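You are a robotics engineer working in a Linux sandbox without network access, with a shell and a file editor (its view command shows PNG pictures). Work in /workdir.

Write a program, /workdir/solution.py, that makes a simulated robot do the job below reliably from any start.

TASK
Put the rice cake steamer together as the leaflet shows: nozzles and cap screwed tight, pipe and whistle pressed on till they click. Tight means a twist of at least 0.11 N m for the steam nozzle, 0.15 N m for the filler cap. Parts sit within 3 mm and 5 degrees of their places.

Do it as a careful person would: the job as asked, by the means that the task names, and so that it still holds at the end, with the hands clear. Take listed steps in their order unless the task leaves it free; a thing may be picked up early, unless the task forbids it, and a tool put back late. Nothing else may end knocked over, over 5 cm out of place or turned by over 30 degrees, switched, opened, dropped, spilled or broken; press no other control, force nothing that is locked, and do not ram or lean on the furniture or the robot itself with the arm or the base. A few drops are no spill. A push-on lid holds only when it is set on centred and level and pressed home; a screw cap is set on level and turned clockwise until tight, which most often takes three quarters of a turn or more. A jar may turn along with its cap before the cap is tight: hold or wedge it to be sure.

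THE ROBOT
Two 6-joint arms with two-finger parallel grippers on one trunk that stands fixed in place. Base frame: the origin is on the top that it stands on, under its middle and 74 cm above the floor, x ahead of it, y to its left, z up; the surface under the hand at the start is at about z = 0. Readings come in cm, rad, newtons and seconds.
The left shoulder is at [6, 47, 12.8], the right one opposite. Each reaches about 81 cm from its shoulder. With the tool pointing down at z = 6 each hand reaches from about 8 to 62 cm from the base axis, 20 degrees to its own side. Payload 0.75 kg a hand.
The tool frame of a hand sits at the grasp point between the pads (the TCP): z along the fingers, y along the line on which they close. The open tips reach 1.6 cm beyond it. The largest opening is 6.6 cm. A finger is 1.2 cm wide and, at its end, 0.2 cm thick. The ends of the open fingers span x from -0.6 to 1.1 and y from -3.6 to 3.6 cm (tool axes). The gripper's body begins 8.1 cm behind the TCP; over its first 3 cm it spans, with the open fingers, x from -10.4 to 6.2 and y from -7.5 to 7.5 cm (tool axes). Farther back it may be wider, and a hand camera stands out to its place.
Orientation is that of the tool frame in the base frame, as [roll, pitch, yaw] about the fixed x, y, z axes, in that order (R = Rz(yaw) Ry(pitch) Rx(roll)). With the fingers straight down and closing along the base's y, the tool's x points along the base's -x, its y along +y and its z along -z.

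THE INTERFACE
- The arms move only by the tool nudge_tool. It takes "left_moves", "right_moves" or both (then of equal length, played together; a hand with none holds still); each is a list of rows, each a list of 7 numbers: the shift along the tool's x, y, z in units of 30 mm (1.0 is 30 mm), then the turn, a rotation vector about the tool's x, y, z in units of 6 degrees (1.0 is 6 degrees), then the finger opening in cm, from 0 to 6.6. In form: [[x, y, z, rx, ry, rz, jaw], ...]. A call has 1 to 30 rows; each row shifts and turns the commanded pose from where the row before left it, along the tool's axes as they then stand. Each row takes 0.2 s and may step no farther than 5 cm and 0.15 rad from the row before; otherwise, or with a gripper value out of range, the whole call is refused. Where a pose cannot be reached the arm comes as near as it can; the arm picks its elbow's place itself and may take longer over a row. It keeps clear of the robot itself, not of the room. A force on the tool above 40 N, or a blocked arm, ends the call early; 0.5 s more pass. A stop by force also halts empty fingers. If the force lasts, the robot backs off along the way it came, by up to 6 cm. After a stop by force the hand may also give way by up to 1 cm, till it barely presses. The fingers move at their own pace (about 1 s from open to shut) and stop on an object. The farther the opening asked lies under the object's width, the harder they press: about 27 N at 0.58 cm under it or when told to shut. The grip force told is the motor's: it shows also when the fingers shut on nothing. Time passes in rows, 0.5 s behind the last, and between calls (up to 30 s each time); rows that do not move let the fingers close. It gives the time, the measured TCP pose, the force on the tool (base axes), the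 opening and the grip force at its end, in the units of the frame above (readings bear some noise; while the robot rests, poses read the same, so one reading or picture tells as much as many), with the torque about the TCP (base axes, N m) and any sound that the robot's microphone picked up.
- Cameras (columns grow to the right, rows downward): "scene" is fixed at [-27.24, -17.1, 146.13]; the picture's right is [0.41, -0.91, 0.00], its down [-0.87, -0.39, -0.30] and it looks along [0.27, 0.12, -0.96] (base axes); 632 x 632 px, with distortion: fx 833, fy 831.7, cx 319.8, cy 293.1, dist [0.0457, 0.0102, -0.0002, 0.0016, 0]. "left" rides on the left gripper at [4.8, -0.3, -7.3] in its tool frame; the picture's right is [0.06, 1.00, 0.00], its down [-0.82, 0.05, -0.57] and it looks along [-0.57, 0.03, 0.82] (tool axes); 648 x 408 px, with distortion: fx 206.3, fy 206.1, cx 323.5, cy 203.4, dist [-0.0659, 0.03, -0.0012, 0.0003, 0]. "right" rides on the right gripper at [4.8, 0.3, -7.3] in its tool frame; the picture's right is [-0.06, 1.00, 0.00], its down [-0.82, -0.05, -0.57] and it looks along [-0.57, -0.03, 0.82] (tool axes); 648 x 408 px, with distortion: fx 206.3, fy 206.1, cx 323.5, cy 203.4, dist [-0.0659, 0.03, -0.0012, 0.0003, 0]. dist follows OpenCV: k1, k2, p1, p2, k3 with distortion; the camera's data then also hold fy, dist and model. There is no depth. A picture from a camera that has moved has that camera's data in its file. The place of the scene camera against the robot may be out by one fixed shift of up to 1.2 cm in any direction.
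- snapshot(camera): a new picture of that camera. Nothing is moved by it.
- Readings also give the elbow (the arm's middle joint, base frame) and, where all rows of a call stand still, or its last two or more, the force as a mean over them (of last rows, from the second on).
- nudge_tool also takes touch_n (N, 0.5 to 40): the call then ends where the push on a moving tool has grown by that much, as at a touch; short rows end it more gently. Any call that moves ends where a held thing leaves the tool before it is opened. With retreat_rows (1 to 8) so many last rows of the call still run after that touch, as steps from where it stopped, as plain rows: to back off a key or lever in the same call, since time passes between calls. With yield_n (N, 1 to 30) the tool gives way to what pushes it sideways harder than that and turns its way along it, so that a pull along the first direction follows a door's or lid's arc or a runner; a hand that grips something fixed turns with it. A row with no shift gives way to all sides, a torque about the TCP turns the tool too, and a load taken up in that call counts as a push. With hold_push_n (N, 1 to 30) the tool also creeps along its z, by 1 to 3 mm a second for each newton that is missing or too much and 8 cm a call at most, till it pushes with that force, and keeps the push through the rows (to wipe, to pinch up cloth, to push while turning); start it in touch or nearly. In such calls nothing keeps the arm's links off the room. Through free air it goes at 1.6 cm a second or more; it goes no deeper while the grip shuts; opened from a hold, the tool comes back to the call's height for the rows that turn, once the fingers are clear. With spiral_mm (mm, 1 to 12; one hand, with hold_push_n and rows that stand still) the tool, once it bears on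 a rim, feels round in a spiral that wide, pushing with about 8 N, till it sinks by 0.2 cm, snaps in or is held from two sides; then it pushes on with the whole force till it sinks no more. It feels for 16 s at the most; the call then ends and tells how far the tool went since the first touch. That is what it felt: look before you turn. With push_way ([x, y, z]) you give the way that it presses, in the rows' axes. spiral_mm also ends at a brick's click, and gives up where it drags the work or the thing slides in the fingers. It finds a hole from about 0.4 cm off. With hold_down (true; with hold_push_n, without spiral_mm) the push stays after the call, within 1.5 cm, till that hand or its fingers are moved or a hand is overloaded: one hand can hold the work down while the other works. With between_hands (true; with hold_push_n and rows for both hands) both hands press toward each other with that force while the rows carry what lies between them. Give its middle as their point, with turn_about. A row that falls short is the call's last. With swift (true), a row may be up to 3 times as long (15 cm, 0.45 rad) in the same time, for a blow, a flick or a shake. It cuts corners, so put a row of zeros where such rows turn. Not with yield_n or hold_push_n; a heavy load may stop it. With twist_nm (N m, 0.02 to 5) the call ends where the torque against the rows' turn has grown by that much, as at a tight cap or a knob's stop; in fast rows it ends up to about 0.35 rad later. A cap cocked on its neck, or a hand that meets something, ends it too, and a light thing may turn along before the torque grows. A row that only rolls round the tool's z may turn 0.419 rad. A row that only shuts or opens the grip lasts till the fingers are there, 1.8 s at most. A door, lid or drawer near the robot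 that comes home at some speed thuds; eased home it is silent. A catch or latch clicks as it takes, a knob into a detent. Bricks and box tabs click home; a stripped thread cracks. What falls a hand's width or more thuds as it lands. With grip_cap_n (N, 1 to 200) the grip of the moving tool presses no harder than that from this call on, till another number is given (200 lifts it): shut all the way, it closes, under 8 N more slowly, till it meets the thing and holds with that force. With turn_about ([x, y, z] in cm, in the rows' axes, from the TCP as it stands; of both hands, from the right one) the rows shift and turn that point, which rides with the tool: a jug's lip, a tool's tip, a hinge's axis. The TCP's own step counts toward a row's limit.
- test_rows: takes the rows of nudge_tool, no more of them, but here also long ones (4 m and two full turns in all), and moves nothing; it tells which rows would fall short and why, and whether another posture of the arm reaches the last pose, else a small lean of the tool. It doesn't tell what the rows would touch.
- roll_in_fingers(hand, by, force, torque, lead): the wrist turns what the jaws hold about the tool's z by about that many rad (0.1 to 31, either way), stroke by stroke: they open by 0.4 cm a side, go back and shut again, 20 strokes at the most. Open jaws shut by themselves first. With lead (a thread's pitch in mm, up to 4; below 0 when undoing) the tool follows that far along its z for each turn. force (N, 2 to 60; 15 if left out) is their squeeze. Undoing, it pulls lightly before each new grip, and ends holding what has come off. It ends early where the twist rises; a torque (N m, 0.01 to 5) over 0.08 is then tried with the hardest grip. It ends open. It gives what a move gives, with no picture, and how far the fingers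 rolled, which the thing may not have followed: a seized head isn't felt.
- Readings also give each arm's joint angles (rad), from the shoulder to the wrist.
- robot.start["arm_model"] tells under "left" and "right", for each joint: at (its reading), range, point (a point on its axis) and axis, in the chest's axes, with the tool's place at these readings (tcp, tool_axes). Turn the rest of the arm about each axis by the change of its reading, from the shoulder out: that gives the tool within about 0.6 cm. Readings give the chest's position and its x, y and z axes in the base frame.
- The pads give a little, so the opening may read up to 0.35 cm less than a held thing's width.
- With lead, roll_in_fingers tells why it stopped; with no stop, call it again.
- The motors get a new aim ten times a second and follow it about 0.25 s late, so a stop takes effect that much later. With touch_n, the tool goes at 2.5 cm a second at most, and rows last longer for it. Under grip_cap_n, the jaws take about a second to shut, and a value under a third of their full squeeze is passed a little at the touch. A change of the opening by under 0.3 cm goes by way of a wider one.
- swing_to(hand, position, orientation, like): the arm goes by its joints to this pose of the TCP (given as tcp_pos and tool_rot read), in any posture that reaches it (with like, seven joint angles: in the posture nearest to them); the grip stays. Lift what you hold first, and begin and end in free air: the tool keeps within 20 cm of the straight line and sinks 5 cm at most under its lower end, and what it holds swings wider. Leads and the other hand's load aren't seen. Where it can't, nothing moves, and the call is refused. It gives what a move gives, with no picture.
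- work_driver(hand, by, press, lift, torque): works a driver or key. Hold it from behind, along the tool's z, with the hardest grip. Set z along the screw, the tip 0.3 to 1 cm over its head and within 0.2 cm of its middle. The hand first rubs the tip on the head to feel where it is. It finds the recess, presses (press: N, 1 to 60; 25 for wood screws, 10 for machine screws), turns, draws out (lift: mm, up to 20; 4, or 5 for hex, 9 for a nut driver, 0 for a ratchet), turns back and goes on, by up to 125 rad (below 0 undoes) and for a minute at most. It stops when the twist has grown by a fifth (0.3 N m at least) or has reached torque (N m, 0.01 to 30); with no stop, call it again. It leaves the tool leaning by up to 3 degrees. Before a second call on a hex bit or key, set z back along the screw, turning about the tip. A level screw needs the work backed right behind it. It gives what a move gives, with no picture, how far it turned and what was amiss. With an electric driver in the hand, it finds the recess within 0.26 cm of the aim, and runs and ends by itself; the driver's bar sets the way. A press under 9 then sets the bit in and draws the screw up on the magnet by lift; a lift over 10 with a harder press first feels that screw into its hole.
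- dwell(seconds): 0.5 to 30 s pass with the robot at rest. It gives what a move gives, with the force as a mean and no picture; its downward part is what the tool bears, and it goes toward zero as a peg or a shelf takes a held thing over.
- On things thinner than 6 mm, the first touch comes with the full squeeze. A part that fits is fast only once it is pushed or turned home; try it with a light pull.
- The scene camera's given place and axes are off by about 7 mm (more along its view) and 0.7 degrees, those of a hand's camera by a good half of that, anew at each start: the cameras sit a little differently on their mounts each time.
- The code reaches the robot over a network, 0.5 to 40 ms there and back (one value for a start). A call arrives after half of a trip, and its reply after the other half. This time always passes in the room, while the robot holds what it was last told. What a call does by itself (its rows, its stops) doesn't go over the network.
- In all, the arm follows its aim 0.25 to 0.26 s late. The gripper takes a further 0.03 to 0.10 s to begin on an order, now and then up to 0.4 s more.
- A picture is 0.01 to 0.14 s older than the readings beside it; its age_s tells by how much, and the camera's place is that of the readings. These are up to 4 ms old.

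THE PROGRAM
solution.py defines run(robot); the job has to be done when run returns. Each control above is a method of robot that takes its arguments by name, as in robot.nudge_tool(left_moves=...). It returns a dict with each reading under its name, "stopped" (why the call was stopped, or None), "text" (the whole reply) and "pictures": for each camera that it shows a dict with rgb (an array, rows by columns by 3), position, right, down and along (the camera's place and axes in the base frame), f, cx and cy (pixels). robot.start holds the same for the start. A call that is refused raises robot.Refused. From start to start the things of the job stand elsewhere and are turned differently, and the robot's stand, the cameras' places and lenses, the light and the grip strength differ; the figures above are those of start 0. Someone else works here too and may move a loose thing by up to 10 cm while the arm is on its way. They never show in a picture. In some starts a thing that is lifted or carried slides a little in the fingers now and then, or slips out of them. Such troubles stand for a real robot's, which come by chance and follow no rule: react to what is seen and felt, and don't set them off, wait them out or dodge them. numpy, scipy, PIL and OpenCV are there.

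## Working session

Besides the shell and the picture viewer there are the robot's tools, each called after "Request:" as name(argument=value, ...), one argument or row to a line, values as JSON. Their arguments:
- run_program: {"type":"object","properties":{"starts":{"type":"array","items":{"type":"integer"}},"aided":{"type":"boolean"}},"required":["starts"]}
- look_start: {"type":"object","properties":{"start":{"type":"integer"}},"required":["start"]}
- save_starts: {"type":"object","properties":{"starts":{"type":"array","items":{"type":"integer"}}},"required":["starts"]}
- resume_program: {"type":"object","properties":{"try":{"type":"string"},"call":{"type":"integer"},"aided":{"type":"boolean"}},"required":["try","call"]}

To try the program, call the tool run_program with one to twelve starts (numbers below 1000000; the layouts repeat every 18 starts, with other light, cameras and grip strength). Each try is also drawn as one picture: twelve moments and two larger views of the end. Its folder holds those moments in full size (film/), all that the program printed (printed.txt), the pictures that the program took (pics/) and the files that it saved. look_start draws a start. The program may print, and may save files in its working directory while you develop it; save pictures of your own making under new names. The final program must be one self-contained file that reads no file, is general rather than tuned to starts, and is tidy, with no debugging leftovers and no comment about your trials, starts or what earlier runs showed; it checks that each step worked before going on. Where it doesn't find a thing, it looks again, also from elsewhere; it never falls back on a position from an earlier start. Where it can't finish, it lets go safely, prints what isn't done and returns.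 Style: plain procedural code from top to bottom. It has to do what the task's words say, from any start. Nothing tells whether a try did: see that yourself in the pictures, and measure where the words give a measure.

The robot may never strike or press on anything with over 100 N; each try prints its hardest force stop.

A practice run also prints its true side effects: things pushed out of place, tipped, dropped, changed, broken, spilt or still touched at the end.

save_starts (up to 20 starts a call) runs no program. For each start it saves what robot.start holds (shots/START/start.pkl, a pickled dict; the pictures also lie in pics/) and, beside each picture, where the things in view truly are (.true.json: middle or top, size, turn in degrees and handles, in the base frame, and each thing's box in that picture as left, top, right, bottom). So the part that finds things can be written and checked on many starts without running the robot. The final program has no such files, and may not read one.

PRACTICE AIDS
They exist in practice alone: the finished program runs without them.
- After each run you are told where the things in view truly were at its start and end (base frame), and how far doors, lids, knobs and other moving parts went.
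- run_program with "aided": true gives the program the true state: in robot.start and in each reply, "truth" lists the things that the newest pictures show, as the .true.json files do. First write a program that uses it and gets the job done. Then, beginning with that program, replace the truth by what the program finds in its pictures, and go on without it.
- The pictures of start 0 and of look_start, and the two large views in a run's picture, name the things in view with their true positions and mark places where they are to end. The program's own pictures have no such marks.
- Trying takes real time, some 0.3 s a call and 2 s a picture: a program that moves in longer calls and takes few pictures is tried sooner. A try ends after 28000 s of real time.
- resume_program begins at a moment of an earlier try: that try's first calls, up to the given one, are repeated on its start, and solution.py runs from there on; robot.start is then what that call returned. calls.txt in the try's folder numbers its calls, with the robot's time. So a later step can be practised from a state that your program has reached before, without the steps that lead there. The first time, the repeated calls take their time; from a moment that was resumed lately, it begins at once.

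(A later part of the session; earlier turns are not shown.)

```bash
cd /workdir; cat src/a_base.py src/b_vision.py
```

```text
"""Assembles the rice cake steamer in the order of its leaflet. Lengths are in cm."""
import cv2
import numpy as np
from scipy.optimize import least_squares
from scipy.spatial.transform import Rotation

# Every part is a solid of revolution. wall: (radius, height) from the foot up; rims: the corners of
# the wall that show as a crease; tint: middle and spread of log(R/G) and log(G/B) in white light.
BRASS, STEEL = (0.25, 1.0, 0.2, 0.6), (0.0, 0.03, 0.13, 0.2)
SHAPES = {
    "ring": dict(wall=[(1.88, 0), (1.88, 0.5)], bore=1.34, rims=[1], tint=(0.95, 0.2, 0.4, 0.25)),
    "cap": dict(wall=[(1.87, 0), (1.87, 2.0)], bore=0, rims=[1], tint=STEEL),
    "nozzle": dict(wall=[(1.96, 0), (1.96, 1.15), (1.45, 1.151), (1.45, 2.2), (1.22, 2.6)], bore=0, rims=[1, 4],
                   tint=BRASS),
    "pipe": dict(wall=[(0.65, 0), (0.65, 6.5)], bore=0.42, rims=[1], tint=(0.48, 0.52, 0.36, 0.42)),
    "whistle": dict(wall=[(1.08, 0), (1.08, 2.15), (0.5, 2.7)], bore=0, rims=[1], tint=STEEL),
    "mould": dict(wall=[(2.04, 0), (2.04, 7.0)], bore=1.5, rims=[1], tint=(0.2, 0.55, 0.15, 0.3)),
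    "lid": dict(wall=[(1.4, 0), (1.4, 0.799), (2.09, 0.8), (2.09, 1.08), (0.86, 1.6), (0.86, 2.9), (0.68, 3.1)],
                bore=0, rims=[3], tint=(0.48, 0.33, 0.22, 0.22)),
    "neck": dict(wall=[(1.31, 0), (1.31, 1.38), (1.05, 1.74)], bore=1.04, rims=[], tint=STEEL),
    "ringed neck": dict(wall=[(1.88, 0), (1.88, 0.5), (1.31, 0.501), (1.31, 1.38), (1.05, 1.74)], bore=1.04, rims=[1],
                        tint=STEEL),
    "stud": dict(wall=[(0.49, 0), (0.49, 0.78), (0.39, 0.95)], bore=0, rims=[], tint=BRASS),
    "spigot": dict(wall=[(0.38, 0), (0.38, 1.1), (0.3, 1.3)], bore=0, rims=[], tint=BRASS),
}
MAT, DECK = 0.8, 8.42  # heights of the mats and of the boiler's top
STUDS = [(-3.41, y) for y in (9.9, 3.3, -3.3, -9.9)]  # in the boiler's frame: x away from the robot
NECK, SPIGOT = (4.0, 6.6), (4.0, -6.6)
SPARE = np.array([3.5, 0, DECK])  # a free spot on the boiler that both hands reach
STOCK = {"right": dict(nozzle=4, ring=1, cap=1, whistle=1, pipe=1), "left": dict(mould=4, lid=4)}
# The leaflet's steps: part, place on the boiler, height of the part's foot above the boiler's top.
JOB = ([("ring", NECK, 0), ("cap", NECK, 0.5)] + [("nozzle", stud, 0) for stud in STUDS]
       + [("pipe", SPIGOT, 0), ("whistle", SPIGOT, 5.4)]
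       + [("mould", stud, 1.17) for stud in STUDS[::-1]] + [("lid", stud, 7.37) for stud in STUDS[::-1]])
THREADS = {"cap": (0.6, 0.15), "nozzle": (0.45, 0.11)}  # depth of the thread, twist that counts as tight (N m)
# How the fingers take a part: radius there, height of their tips above its foot, force.
GRIPS = {"ring": (1.88, 0.12, 25), "cap": (1.87, 0.6, 20), "nozzle": (1.95, 0.35, 20), "pipe": (0.65, 3.5, 40),
         "whistle": (1.08, 0.5, 40), "mould": (2.04, 4.6, 15), "lid": (0.86, 1.65, 12)}
JOINTS = [0, 1, 3, 4, 5, 6]
STIFFNESS = np.array([43, 265, 227, 10.4, 37, 10.4])  # of the joints, N m a radian

inv, norm = np.linalg.inv, np.linalg.norm
arms = {}
world = {}


class Trouble(Exception):
    """A step did not work out."""


# ---------------------------------------------------------------- geometry

def turn(vector):
    return cv2.Rodrigues(np.asarray(vector, float))[0]


def turn_of(R):
    return Rotation.from_matrix(R).as_rotvec()


def frame(position, R=np.eye(3)):
    T = np.eye(4)
    T[:3, :3], T[:3, 3] = R, position
    return T


def apply(T, points):
    return np.asarray(points) @ T[:3, :3].T + T[:3, 3]


def squared(columns):
    """The rotation matrix nearest to three rounded axes."""
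    u, _, vt = np.linalg.svd(np.array(columns).T)
    return u @ vt


def planar(x, y, angle):
    return frame([x, y, 0], turn([0, 0, angle]))


def raised(pose, by):
    return frame([0, 0, by]) @ pose


def pointing(yaw, lean=0):
    """Fingers down, the camera looking towards yaw, and the tips swung that way by lean (degrees)."""
    return turn([0, 0, np.radians(yaw)]) @ turn([0, -np.radians(lean), 0]) @ np.diag([-1.0, 1.0, -1.0])


def height(kind):
    return SHAPES[kind]["wall"][-1][1]


def radius(kind):
    return max(r for r, _ in SHAPES[kind]["wall"])


def foot_of(thing):
    return apply(world["boiler"], thing["at"]) if "at" in thing else thing["foot"]


def stack(seat):
    """What stands on the boiler at a place, from the bottom up."""
    return [fitting for fitting in world["fittings"] if norm(fitting["at"][:2] - seat[:2]) < 1]


def in_sight():
    """The uppermost thing at each place on the boiler."""
    return [fitting for fitting in world["fittings"] if fitting is stack(fitting["at"])[-1]]


# ---------------------------------------------------------------- kinematics

def forward(arm, q):
    """Tool pose of the nominal arm, with each joint's axis and a point on it."""
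    T, axes, points = np.eye(4), [], []
    for axis, point, angle in zip(arm["axes"], arm["points"], q - arm["at"]):
        axes.append(T[:3, :3] @ axis)
        points.append(apply(T, point))
        R = turn(axis * angle)
        T = T @ frame(point - R @ point, R)
    return T @ arm["tool"], np.array(axes), np.array(points)


def inverse(arm, goal, q):
    for _ in range(40):
        T, axes, points = forward(arm, q)
        error = np.r_[goal[:3, 3] - T[:3, 3], 20 * turn_of(goal[:3, :3] @ T[:3, :3].T)]
        if abs(error).max() < 1e-4:
            break
        J = np.c_[np.cross(axes, T[:3, 3] - points), 20 * axes].T
        q = q + np.clip(np.linalg.solve(J.T @ J + 0.01 * np.eye(6), J.T @ error), -0.3, 0.3)
    return q


def true_tool(arm, q):
    """arm['errors'] holds six joint offsets, the shift of the base, and the camera's shift and turn."""
    return arm["base"] @ frame(arm["errors"][6:9]) @ forward(arm, q + arm["errors"][:6])[0]


def true_mount(arm):
    return arm["mount"] @ frame(arm["errors"][9:12], turn(arm["errors"][12:]))


def joints_for(arm, pose, near):
    offsets = arm["errors"][:6]
    return inverse(arm, frame(-arm["errors"][6:9]) @ inv(arm["base"]) @ pose, near + offsets) - offsets


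def note(reply):
    """Takes the readings of a reply over."""
    for hand, arm in arms.items():
        R = Rotation.from_euler("xyz", reply[hand + "_tool_rot"]).as_matrix()
        arm["read"] = frame(reply[hand + "_tcp_pos"], R)
        arm["q"] = inverse(arm, arm["read"], np.array(reply[hand + "_joint angles"])[JOINTS])
        arm["width"] = reply[hand + "_grip_width"]
    world["heard"] += reply.get("heard") or ""
    return reply


def call(control, **arguments):
    try:
        return getattr(world["robot"], control)(**arguments)
    except world["robot"].Refused as refusal:
        raise Trouble("the robot refused: %s" % refusal)


def camera_pose(picture):
    return frame(picture["position"], squared([picture["right"], picture["down"], picture["along"]]))


def set_up(robot):
    world.update(robot=robot, boiler=None, parts=[], heard="", busy=None,
                 fittings=[dict(kind="stud", at=np.r_[place, DECK]) for place in STUDS]
                 + [dict(kind="neck", at=np.r_[NECK, DECK]), dict(kind="spigot", at=np.r_[SPIGOT, DECK])])
    chest = np.array(robot.start["chest position"]) * [0, 0, 1]
    for hand, side in (("right", -1), ("left", 1)):
        model = robot.start["arm_model"][hand]
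        axes = np.array(model["axis"])[JOINTS]
        arms[hand] = dict(hand=hand, side=side, axes=axes / norm(axes, axis=1)[:, None],
                          points=np.array(model["point"])[JOINTS] + chest, at=np.array(model["at"])[JOINTS],
                          range=np.array(model["range"])[JOINTS],
                          tool=frame(model["tcp"] + chest, squared(model["tool_axes"])),
                          errors=np.zeros(15), base=np.eye(4), white=np.ones(3), bias=np.zeros(6), jaw=6.6, held=None)
    note(robot.start)
    for hand, arm in arms.items():
        arm["aim"] = arm["read"]
        arm["mount"] = inv(arm["read"]) @ camera_pose(robot.start["pictures"][hand])


# ---------------------------------------------------------------- seeing

def pixels(view, points):
    X = apply(view["to_camera"], points)
    depth = np.maximum(X[..., 2], 0.5)
    x, y = np.clip(X[..., 0] / depth, -3, 3), np.clip(X[..., 1] / depth, -3, 3)
    k1, k2, p1, p2, k3 = view["dist"]
    r2 = x * x + y * y
    gain = 1 + r2 * (k1 + r2 * (k2 + r2 * k3))
    return np.stack([view["f"] * (x * gain + 2 * p1 * x * y + p2 * (r2 + 2 * x * x)) + view["cx"],
                     view["fy"] * (y * gain + p1 * (r2 + 2 * y * y) + 2 * p2 * x * y) + view["cy"]], -1)


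def sample(image, uv, how=cv2.INTER_LINEAR):
    count = uv.size // 2
    grid = np.resize(uv.astype(np.float32), (count // 256 + 1, 256, 2))
    values = cv2.remap(image, grid, None, how).reshape(-1, *image.shape[2:])
    return values[:count].reshape(*uv.shape[:-1], *image.shape[2:])


def circle(r, z, count):
    angle = np.linspace(0, 2 * np.pi, count, endpoint=False)
    return np.c_[r * np.cos(angle), r * np.sin(angle), np.full(count, z)]


def finger(side, width):
    """Corners of one finger in the tool frame."""
    layers = [(1.55, -0.15, 0.9, 0.15), (-3, -0.9, 1.9, 1.85), (-6, -1.5, 2.4, 3.4)]
    return np.array([[x, side * (width / 2 + out), z] for z, back, front, thick in layers
                     for x in (back, front) for out in (0, thick)])


def blot(view, points, mask):
    hull = cv2.convexHull(pixels(view, points).astype(np.int32))
    cv2.fillConvexPoly(mask, hull, 0)
    cv2.polylines(mask, [hull], True, 0, 7)


def develop(arm, view):
    """Gives a picture its calibrated pose, colour layers and the mask of what the fingers leave free."""
    view["tool"] = true_tool(arm, view["q"])
    view["eye"] = view["tool"] @ true_mount(arm)
    view["to_camera"] = inv(view["eye"])
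    R, G, B = cv2.split(view["rgb"] / arm["white"].astype(np.float32))
    view["layers"] = np.dstack([(R + G + B) / 5, (R - G) * 1.2, (R + G) / 2 - B])
    view["tint"] = np.dstack([np.log((R + 6) / (G + 6)), np.log((G + 6) / (B + 6)), view["rgb"].max(2) > 250])
    view["free"] = np.zeros(R.shape, np.uint8)
    view["free"][3:-3, 3:-3] = 1
    for side in (-1, 1):
        blot(view, apply(view["tool"], finger(side, view["width"])), view["free"])
    return view


def look(arm):
    view = dict(call("snapshot", camera=arm["hand"])["pictures"][arm["hand"]])
    view.update(q=inverse(arm, camera_pose(view) @ inv(arm["mount"]), arm["q"]), width=arm["width"])
    return develop(arm, view)


def outline(kind, eye):
    """Points and tangents of the edges of a part that show from eye, all in the part's frame."""
    shape = SHAPES[kind]
    wall, bore, top = np.array(shape["wall"]), shape["bore"], height(kind)
    rims = [(r, z, k in shape["rims"]) for k, (r, z) in enumerate(wall)] + [(bore, top, True)] * (bore > 0)
    points, tangents, creases = [], [], []
    for r, z, crease in rims:
        points.append(circle(r, z, int(14 + 24 * r)))
        tangents.append(np.cross([0, 0, 1 / r], points[-1]))
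        creases += [crease] * len(points[-1])
    for (r0, z0), (r1, z1) in zip(wall, wall[1:]):
        cosine = (r0 + (r1 - r0) / (z1 - z0) * (eye[2] - z0)) / (norm(eye[:2]) + 1e-6)
        if z1 - z0 > 0.25 and abs(cosine) < 1:
            count = int(1 + 4 * (z1 - z0))
            for angle in np.arctan2(eye[1], eye[0]) + np.arccos(cosine) * np.array([1, -1]):
                A, B = (np.array([r * np.cos(angle), r * np.sin(angle), z]) for r, z in ((r0, z0), (r1, z1)))
                points.append(A + (np.arange(count)[:, None] + 0.5) / count * (B - A))
                tangents.append(np.tile((B - A) / norm(B - A), (count, 1)))
                creases += [False] * count
    points, tangents = np.vstack(points), np.vstack(tangents)
    sight = (points - eye) / norm(points - eye, axis=1)[:, None]
    steps = np.geomspace(0.06, 7, 22)
    X = points[:, None] + np.r_[-steps, steps][:, None] * sight[:, None]
    r, z = np.hypot(X[..., 0], X[..., 1]), X[..., 2]
    solid = (z > 0.005) & (z < top - 0.005) & (r < np.interp(z, wall[:, 1], wall[:, 0]) - 0.005) & (r > bore * 1.01)
    shows = ~solid[:, :22].any(1) & (~solid[:, 22:].any(1) | creases)
    return points[shows], tangents[shows]


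def contour(view, kind, pose):
    """The outline of a part at pose: its points in the part's frame, their pixels and normals."""
    points, tangents = outline(kind, apply(inv(pose), view["eye"][:3, 3]))
    uv = pixels(view, apply(pose, points))
    along = pixels(view, apply(pose, points + 0.02 * tangents)) - uv
    return points, uv, along[:, ::-1] * [1, -1] / (norm(along, axis=1)[:, None] + 1e-9)


def tinted(view, kind, pose, shifts):
    """The share of a part's body that has its colour, for each shift of the pose."""
    shape = SHAPES[kind]
    wall = np.array(shape["wall"])
    body = np.vstack([circle(0.6 * np.interp(z, wall[:, 1], wall[:, 0]) + 0.4 * shape["bore"], z, 8)
                      for z in np.array([0.2, 0.55, 0.9]) * height(kind)])
    uv = pixels(view, apply(pose, body) + shifts[:, None])
    tint, free = sample(view["tint"], uv), sample(view["free"], uv)
    off = (((tint[..., :2] - shape["tint"][:2]) / shape["tint"][2:]) ** 2).sum(-1)
    return (np.maximum(1 / (1 + off ** 2), 0.4 * tint[..., 2]) * free).sum(1) / np.maximum(free.sum(1), 10)


def nearest_edges(view, uv, normals, reach):
    """Distance along each normal to the likeliest edge, and that edge's strength."""
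    steps = np.arange(-reach - 1, reach + 1.01, 0.25)
    line = uv[:, None] + steps[:, None] * normals[:, None]
    along = normals[:, None, ::-1] * [1, -1]
    profile = sum(sample(view["layers"], line + k * along, cv2.INTER_CUBIC) for k in (-0.8, 0, 0.8)) / 3
    slope, steps = norm(profile[:, 6:] - profile[:, :-6], axis=2), steps[4:-4]
    before, here, after = slope[:, :-2], slope[:, 1:-1], slope[:, 2:]
    merit = ((here >= after) & (here > before)) * np.sqrt(here) * np.exp(-0.5 * (steps / reach) ** 2)
    best = np.arange(len(uv)), merit.argmax(1)
    shift = 0.125 * (before - after) / np.minimum(before - 2 * here + after, -1e-6)
    return steps[best[1]] + np.clip(shift[best], -0.2, 0.2), here[best] * (merit[best] > 0)


def fit(view, kind, pose, slack, reaches=(2.5, 1.5, 1.25)):
    """Moves a part's pose onto the edges in the picture. slack: how far it may shift and turn along and
    about its own axes. Returns the pose, the share of its free outline that met an edge, and the free share."""
    middle = frame([0, 0, height(kind) / 2])
    first, change = pose @ middle, np.zeros(6)
    for reach in reaches:
        points, uv, normals = contour(view, kind, pose)
        free = sample(view["free"], uv, cv2.INTER_NEAREST) > 0
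        if free.sum() < 12:
            return pose, 0, 0
        points, uv, normals = points[free], uv[free], normals[free]
        gaps, strength = nearest_edges(view, uv, normals, reach)
        nudged = [pose @ middle @ frame(d[:3], turn(d[3:])) @ inv(middle) for d in 1e-3 * np.eye(6)]
        J = np.array([((pixels(view, apply(T, points)) - uv) * normals).sum(1) for T in nudged]).T * 1e3 * slack
        step = np.zeros(6)
        for _ in range(4):
            miss = gaps - J @ step
            weight = strength / (strength + 15) / (1 + (2 * miss / reach) ** 2)
            step = np.linalg.solve((J.T * weight) @ J + np.eye(6), (J.T * weight) @ gaps - change)
        change += step
        pose = first @ frame((change * slack)[:3], turn((change * slack)[3:])) @ inv(middle)
    return pose, np.mean(strength / (strength + 6) / (1 + (miss / 0.8) ** 2)), free.mean()


def best_shift(view, kind, pose, shifts):
    """Of the given shifts, the one that lays a part's colour and outline best on the picture."""
    colour = tinted(view, kind, pose, shifts)
    if colour.max() < 0.3:
        return None
    shifts, colour = shifts[colour >= 0.3], colour[colour >= 0.3]
    points, _, normals = contour(view, kind, pose)
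    thin = 1 + len(points) // 60
    uv, normals = pixels(view, apply(pose, points[::thin]) + shifts[:, None]), 1.3 * normals[::thin]
    across, along = (norm(sample(view["layers"], uv + d) - sample(view["layers"], uv - d), axis=2)
                     for d in (normals, normals[:, ::-1] * [1, -1]))
    free = sample(view["free"], uv, cv2.INTER_NEAREST)
    edge = (free * (across - along) / (across + along + 15)).sum(1) / np.maximum(free.sum(1), 0.7 * len(normals))
    return shifts[np.argmax(edge * np.sqrt(colour))] if edge.max() > 0.15 else None


def grid(span, step):
    ticks = np.arange(-np.floor(span / step), span / step + 1e-6) * step
    return np.array([[x, y, 0] for x in ticks for y in ticks])


def locate(view, kind, near, span=1.5):
    """Foot and quality of an upright part within span of a place, or None."""
    shift = best_shift(view, kind, frame(near), grid(span, norm(near - view["eye"][:3, 3]) / view["f"] * 1.6))
    if shift is None:
        return None
    pose, quality, free = fit(view, kind, frame(near + shift), np.array([1, 1, 0, 0, 0, 0]))
    colour = tinted(view, kind, pose, np.zeros((1, 3)))[0]
    return (pose[:3, 3], quality, free, colour) if quality > 0.3 and free > 0.6 and colour > 0.3 else None


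def detect(view, kind, z, span=24):
    """Feet of all upright parts of a kind that stand at height z in the picture, the clearest first."""
    tiles = grid(span, 3) + np.r_[view["eye"][:2, 3], z]
    tiles = tiles[norm(tiles - view["eye"][:3, 3], axis=1) < 36]
    tiles = tiles[sample(view["free"], pixels(view, tiles + [0, 0, height(kind) / 2]), cv2.INTER_NEAREST) > 0]
    tiles = tiles[tinted(view, kind, np.eye(4), (tiles[:, None] + grid(1.5, 0.5)).reshape(-1, 3))
                  .reshape(len(tiles), -1).max(1) > 0.25] if len(tiles) else tiles
    found = []
    for hit in sorted(filter(None, (locate(view, kind, tile, 1.6) for tile in tiles)), key=lambda hit: -hit[1]):
        if all(norm(hit[0] - other[0]) > 1.6 * radius(kind) for other in found):
            found.append(hit)
    return found
```

```bash
cd /workdir; cat src/c_calib.py src/d_motion.py
```

```text
# ---------------------------------------------------------------- finding the boiler, calibrating

def match_boiler(view, stretch):
    """Finds the pattern of the boiler's fittings anywhere in a picture whose scale may be out by stretch.
    Returns the boiler's pose and the pairs of fitting and seen foot, or None."""
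    fittings = in_sight()
    seen = {}
    for fitting in fittings:
        key = fitting["kind"], round(fitting["at"][2], 1)
        seen[key] = seen.get(key) or detect(view, *key)[:9]
    pairs = [(k, *hit[:2]) for k, f in enumerate(fittings) for hit in seen[f["kind"], round(f["at"][2], 1)]]
    index, quality = np.array([p[0] for p in pairs]), np.array([p[2] for p in pairs])
    model = np.array([complex(*fittings[k]["at"][:2]) for k in index])
    found = np.array([complex(*p[1][:2]) for p in pairs])
    best = (0, None)
    for i, j in zip(*np.nonzero(index[:, None] < index)):
        factor = (found[j] - found[i]) / (model[j] - model[i])
        if abs(abs(factor) - 1) < stretch and abs(np.angle(factor)) < 0.9:
            origin = found[i] - factor * model[i]
            merit = quality * np.maximum(1 - (abs(origin + factor * model - found) / (0.3 + 4 * stretch)) ** 2, 0)
            chosen = [np.argmax(merit * (index == k)) for k in set(index[merit > 0])]
            if len(chosen) >= 3 and np.ptp(model[chosen].real) > 1 and merit[chosen].sum() > max(best[0], 1.5):
                best = merit[chosen].sum(), (planar(origin.real, origin.imag, np.angle(factor)),
                                             [(fittings[index[n]], pairs[n][1]) for n in chosen])
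    return best[1]


def sighting(view, thing, foot):
    return view, thing, pixels(view, foot + [0, 0, height(thing["kind"]) / 2])


def adjust(arm, sightings, parts):
    """Fits the arm's errors, the boiler's pose and the places of the parts to all sightings at once.
    Returns what is left over, in pixels."""
    spread = np.r_[np.radians([1, 3, 3, 3, 3, 3]), 0.7, 0.4, 0.12, 0.4, 0.4, 0.4, np.radians([0.5, 0.5, 0.5])]
    views = list({id(view): view for view, _, _ in sightings}.values())

    def misses(x):
        arm["errors"], world["boiler"] = x[:15] * spread, planar(*x[15:18])
        for part, place in zip(parts, x[18:].reshape(-1, 2)):
            part["foot"] = np.r_[place, part["foot"][2]]
        for view in views:
            view["to_camera"] = inv(true_tool(arm, view["q"]) @ true_mount(arm))
        return np.ravel([sighting(view, thing, foot_of(thing))[2] - uv for view, thing, uv in sightings])

    B = world["boiler"]
    x = np.concatenate([arm["errors"] / spread, B[:2, 3], [np.arctan2(B[1, 0], B[0, 0])]]
                       + [part["foot"][:2] for part in parts])
    for scale in (5, 1.5, 0.6):
        weight = 1 / np.sqrt(1 + (misses(x) / scale) ** 2) if scale < 5 else 1
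        x = least_squares(lambda x: np.r_[misses(x) * weight, 0.3 * x[:15]], x, loss="soft_l1", ftol=1e-3).x
    left = norm(misses(x).reshape(-1, 2), axis=1)
    for view in views:
        develop(arm, view)
    return left


def gather(views, stock, levels, apart, known=()):
    """The parts that several pictures agree on, to within apart; stock names each kind and how many to look for."""
    clusters = []
    for kind, level in ((kind, level) for kind in stock for level in levels(kind)):
        for foot, quality, *_ in (hit for view in views for hit in detect(view, kind, level)):
            same = [c for c in clusters if c["kind"] == kind and c["foot"][2] == level and norm(c["foot"] - foot) < apart]
            if same:
                same[0]["merit"] += quality ** 3
            elif on_boiler(foot) == (level == DECK):
                clusters.append(dict(kind=kind, foot=np.r_[foot[:2], level], merit=quality ** 3))
    parts = []
    for cluster in sorted(clusters, key=lambda c: -c["merit"]):
        if (cluster["merit"] > 0.2 and sum(p["kind"] == cluster["kind"] for p in parts) < stock[cluster["kind"]]
                and all(norm((foot_of(p) - cluster["foot"])[:2]) > 2 for p in [*parts, *known])):
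            parts.append(cluster)
    return parts


def on_boiler(point):
    return bool((abs(apply(inv(world["boiler"]), point)[:2]) < [7.5, 13.5]).all())


def sight_all(views, things):
    return [sighting(view, thing, hit[0]) for view in views for thing in things
            if norm(foot_of(thing) - view["eye"][:3, 3]) < 36
            for hit in [locate(view, thing["kind"], foot_of(thing), 0.6)] if hit and hit[1] > 0.42 and hit[2] > 0.85]


def solve_survey(arm, mat_views, boiler_views, stock):
    """Calibrates an arm from its survey pictures. Returns the loose parts, or None if they disagree."""
    views = mat_views + boiler_views
    colours = np.vstack([view["rgb"][:160:4, ::4].reshape(-1, 3) for view in views]).astype(float)
    colours = colours[(colours.min(1) > np.percentile(colours.min(1), 60)) & (colours.max(1) < 245)]
    arm["white"] = np.median(colours / colours[:, 1:2], axis=0)
    matches = [(view, match_boiler(develop(arm, view), 0.15)) for view in boiler_views]
    matches = [(view, *match) for view, match in matches if match]
    if len(matches) < 3:
        return None
    middle = np.median([pose[:2, 3] for _, pose, _ in matches], axis=0)
    matches = sorted((m for m in matches if norm(m[1][:2, 3] - middle) < 5), key=lambda m: -len(m[2]))
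    if len(matches) < 3:
        return None
    world["boiler"] = matches[0][1]
    adjust(arm, [sighting(view, *pair) for view, _, pairs in matches for pair in pairs], [])
    parts = gather([develop(arm, view) for view in mat_views], stock, lambda kind: [MAT + 0.8 * (kind == "ring")], 1.0)
    for _ in range(2):
        sightings = sight_all([develop(arm, view) for view in views], world["fittings"] + parts)
        parts = [part for part in parts if any(thing is part for _, thing, _ in sightings)]
        left = adjust(arm, sightings, parts)
    trace("calibrated", np.percentile(left, [50, 90]), len(left), np.degrees(arm["errors"][:6]))
    return parts if np.sum(left < 1) > 25 else None


# ---------------------------------------------------------------- moving

YAWS = np.arange(-180, 180, 10)


def tool_now(arm):
    return true_tool(arm, arm["q"])


def reach_of(arm, pose):
    """The vector from the shoulder to the wrist."""
    return apply(inv(arm["base"]) @ pose, [0, 0, -20]) - arm["points"][1]


def posture(arm, pose):
    """Joint readings for a tool pose, elbow up and the wrist not wound round."""
    wrist = reach_of(arm, pose)
    q = np.array([np.arctan2(wrist[1], wrist[0]) * arm["axes"][0][2], 0, 1.6, 0, 1.4, 0])
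    T, axes, _ = forward(arm, q)
    D = T[:3, :3].T @ pose[:3, :3]
    q[5] = np.arctan2(D[1, 0] - D[0, 1], D[0, 0] + D[1, 1]) * (axes[5] @ T[:3, 2])
    return joints_for(arm, pose, q)


def lead(arm, q, way, push):
    """How far each joint's command must run ahead of it: against sag, against friction if it is to move
    the given way, and to push down with so many newtons."""
    T, axes, points = forward(arm, q)
    lever = norm((T[:3, 3] - points[0])[:2])
    sag = np.radians([0, 0.029 * lever - 0.22, 0.4, 0, 0, 0])
    friction = np.radians([0.15, 0.5 + 0.0113 * lever, 0.4, 0.2, 0.25, 0.25])
    load = -push * np.cross(axes, T[:3, 3] - points)[:, 2] / 100
    return arm["bias"] - sag + way * friction + load / STIFFNESS


def aim_afresh(arm):
    """Makes the commanded pose known again by giving it outright."""
    pose = forward(arm, arm["q"] + lead(arm, arm["q"], 0, 0))[0]
    arm["aim"] = arm["read"]
    note(call("swing_to", hand=arm["hand"], position=pose[:3, 3].tolist(),
              orientation=Rotation.from_matrix(pose[:3, :3]).as_euler("xyz").tolist()))
    arm["aim"] = pose


def send(arm, commands, **options):
    """Plays a list of commanded joint angles, one or more rows each."""
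    rows = []
    for q in commands:
        start, end = arm["aim"], forward(arm, q)[0]
        shift, swing = end[:3, 3] - start[:3, 3], turn_of(start[:3, :3].T @ end[:3, :3])
        count = 1 + int(max(norm(shift) / 4.8, norm(swing) / 0.145))
        for k in range(count):
            local = (start[:3, :3] @ turn(swing * k / count)).T @ shift
            rows.append([*(local / count / 3).tolist(), *(np.degrees(swing) / count / 6).tolist(), float(arm["jaw"])])
        arm["aim"] = end
    for k in range(0, len(rows), 30):
        reply = note(call("nudge_tool", **{arm["hand"] + "_moves": rows[k:k + 30]}, **options))
        if "out of reach" in reply["text"]:
            reply["stopped"] = "out of reach"
        if reply["stopped"]:
            trace("  STOPPED", reply["stopped"][:90])
            aim_afresh(arm)
            break
    return reply


def line(arm, q0, q1, count):
    """Tool poses on the straight line between two postures, turning as the joints would."""
    start, end = true_tool(arm, q0)[:3, 3], true_tool(arm, q1)[:3, 3]
    return [frame(start + s * (end - start), true_tool(arm, q0 + s * (q1 - q0))[:3, :3])
            for s in np.arange(1, count + 1) / count]


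def move(arm, *goals, pace=2.5, push=0, **options):
    """Straight lines through the goals at pace cm a row, with sag and friction allowed for."""
    q, commands = arm["q"], []
    for goal in goals:
        q1 = posture(arm, goal)
        if norm(true_tool(arm, q1) - goal) > 0.5 or (q1 != np.clip(q1, *arm["range"].T)).any():
            raise Trouble("a place is out of the %s hand's reach" % arm["hand"])
        length = max(norm(goal[:3, 3] - true_tool(arm, q)[:3, 3]) / pace, abs(q1 - q).max() / 0.13)
        count = 1 + int(length)
        for pose in line(arm, q, q1, count):
            before, q = q, joints_for(arm, pose, q)
            way = np.sign(q - before) * (abs(q - before) > 5e-4 / count)
            commands.append(q + lead(arm, q, way, push))
    commands += [commands[-1], q + lead(arm, q, way * (push > 0), push)]
    reply = send(arm, commands, **options)
    arm["miss"] = (q - arm["q"]) * (way != 0)
    return reply


def go(arm, *goals, **options):
    stopped = move(arm, *goals, **options)["stopped"]
    if stopped:
        raise Trouble("the %s hand was stopped on its way" % arm["hand"])


def settle(arm, goal, across=0.06, along=0.12, pace=1.2):
    """Goes to a pose in free air and corrects until the tool is within the given distances of it."""
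    for attempt in range(8):
        go(arm, goal, pace=pace)
        now = tool_now(arm)
        off, tilt = now[:3, 3] - goal[:3, 3], norm(np.cross(now[:3, 2], goal[:3, 2]))
        arm["bias"] = arm["bias"] + 0.5 * np.clip(arm["miss"], -0.015, 0.015)
        slack = 1 + attempt / 4
        if norm(off[:2]) < across * slack and abs(off[2]) < along * slack and tilt < 0.012 * slack:
            return
    trace("  unsettled", off, np.degrees(tilt))
    if norm(off) > 0.5:
        raise Trouble("the hand does not get to its place")


def set_jaw(arm, opening, force=200):
    arm["jaw"] = opening
    rows = [[0, 0, 0, 0, 0, 0, float(opening)]] * 3
    return note(call("nudge_tool", **{arm["hand"] + "_moves": rows}, grip_cap_n=force))


def hand_points(arm, opening):
    """Points on the fingers, the rail, both camera blocks and the held part, in the tool frame."""
    points = [finger(-1, opening), finger(1, opening), (finger(-1, opening)[:4] * 2 + finger(-1, opening)[4:8]) / 3,
              (finger(1, opening)[:4] * 2 + finger(1, opening)[4:8]) / 3,
              [[x, y, -8.1] for x in (-3.2, 3.2) for y in (-7.5, -5, -2.5, 0, 2.5, 5, 7.5)],
              [[x, y, -6.7] for x in (4, 6.3) for y in (-1.5, 1.5)],
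              [[x, y, z] for x in (-7, -10.4) for y in (-2.3, 2.3) for z in (-10.5, -15)]]
    if arm["held"]:
        part = arm["held"]
        points += [apply(part["grip"], circle(radius(part["kind"]), z, 8)) for z in (0, height(part["kind"]))]
    return np.vstack(points)


def room(arm, poses, opening, ignore=()):
    """The least distance of the hand from anything around at any of the poses, or from being out of reach."""
    shape = hand_points(arm, opening)
    points = np.vstack([apply(pose, shape) for pose in poses])
    posts = [(0, 0, 5, 9), (-1, 0, 3.5, 60)]
    for other in arms.values():
        posts += [(*other["points"][0][:2], 10, 3), (*other["points"][0][:2], 5.5, 15)]
    posts += [(*foot_of(t)[:2], radius(t["kind"]), foot_of(t)[2] + height(t["kind"]))
              for t in world["parts"] + world["fittings"] if t is not arm["held"] and not any(t is i for i in ignore)]
    posts = np.array(posts)
    gaps = np.maximum(norm(points[:, None, :2] - posts[:, :2], axis=2) - posts[:, 2], points[:, 2:] - posts[:, 3])
    boiler = (abs(apply(inv(world["boiler"]), points)) - [7.5, 15.5, DECK]).max(1)
    leaflet = np.max([33 + 0.25 * points[:, 2] - points[:, 0], abs(points[:, 1]) - 36, points[:, 2] - 25], axis=0)
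    reach = [min(59.5 - norm(w), norm(w[:2]) - 7) for w in (reach_of(arm, pose) for pose in poses)]
    return min(gaps.min(), boiler.min() + 1.5 * on_boiler(poses[0][:3, 3]), leaflet.min(), *reach)


def travel(arm, goal):
    """Up, across and down to a pose, no higher than it takes to keep clear of everything."""
    start = tool_now(arm)
    path = [start] + line(arm, arm["q"], posture(arm, goal), 16)
    best = None
    for up, down in sorted(((u, d) for u in range(0, 21, 2) for d in range(0, 21, 2)), key=sum):
        free = room(arm, [raised(T, up + (down - up) * k / 16) for k, T in enumerate(path)], max(arm["width"], arm["jaw"]))
        if best is None or free > best[0] + 0.2:
            best = free, up, down
        if free > 2:
            break
    free, up, down = best
    trace("  travel", goal[:3, 3].round(1), "room %.1f" % free, up, down) if free < 1.5 else 0
    go(arm, *[raised(start, up)] * (up > 0), *[raised(goal, down)] * (down > 0), goal)


def allowed(arm, poses):
    """Whether the robot itself can take the hand through the poses."""
    inward = -reach_of(arm, poses[-1]) * [1, 1, 0]
    spare = frame(0.8 * inward / norm(inward) - [0, 0, 0.8]) @ poses[-1]
    path = line(arm, arm["q"], posture(arm, raised(poses[0], 4)), 3)[:2] + list(poses) + [spare]
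    aims = [arm["aim"]] + [forward(arm, posture(arm, pose))[0] for pose in path]
    steps = [inv(a) @ b for a, b in zip(aims, aims[1:])]
    rows = [[*(D[:3, 3] / 3).tolist(), *(np.degrees(turn_of(D[:3, :3])) / 6).tolist(), float(arm["jaw"])] for D in steps]
    text = call("test_rows", **{arm["hand"] + "_moves": rows})["text"]
    return not any("row %d" % k in text for k in range(3, len(rows) + 1))


def best_yaw(arm, poses_for, opening, ignore, yaws):
    """The yaw at which the poses leave most room and are easy on the wrist, or None if none will do."""
    ranked = []
    for yaw in yaws:
        poses = poses_for(yaw)
        q = posture(arm, poses[0])
        free = room(arm, poses, opening, ignore)
        if free > -0.3 and abs(q[5]) < 2.85 and abs(q[4]) > 0.35 and q[2] < 3.0:
            cramped = max(0, 18 - norm(reach_of(arm, poses[0])[:2]))
            ranked.append((min(free, 1.5) - 0.2 * abs(q[5]) - 0.3 * abs(q[3]) - 0.1 * cramped, yaw, free))
    for _, yaw, free in sorted(ranked, reverse=True):
        if allowed(arm, poses_for(yaw)):
            trace("  yaw", yaw, "room %.1f" % free) if free < 1 else 0
            return yaw
    return None
```

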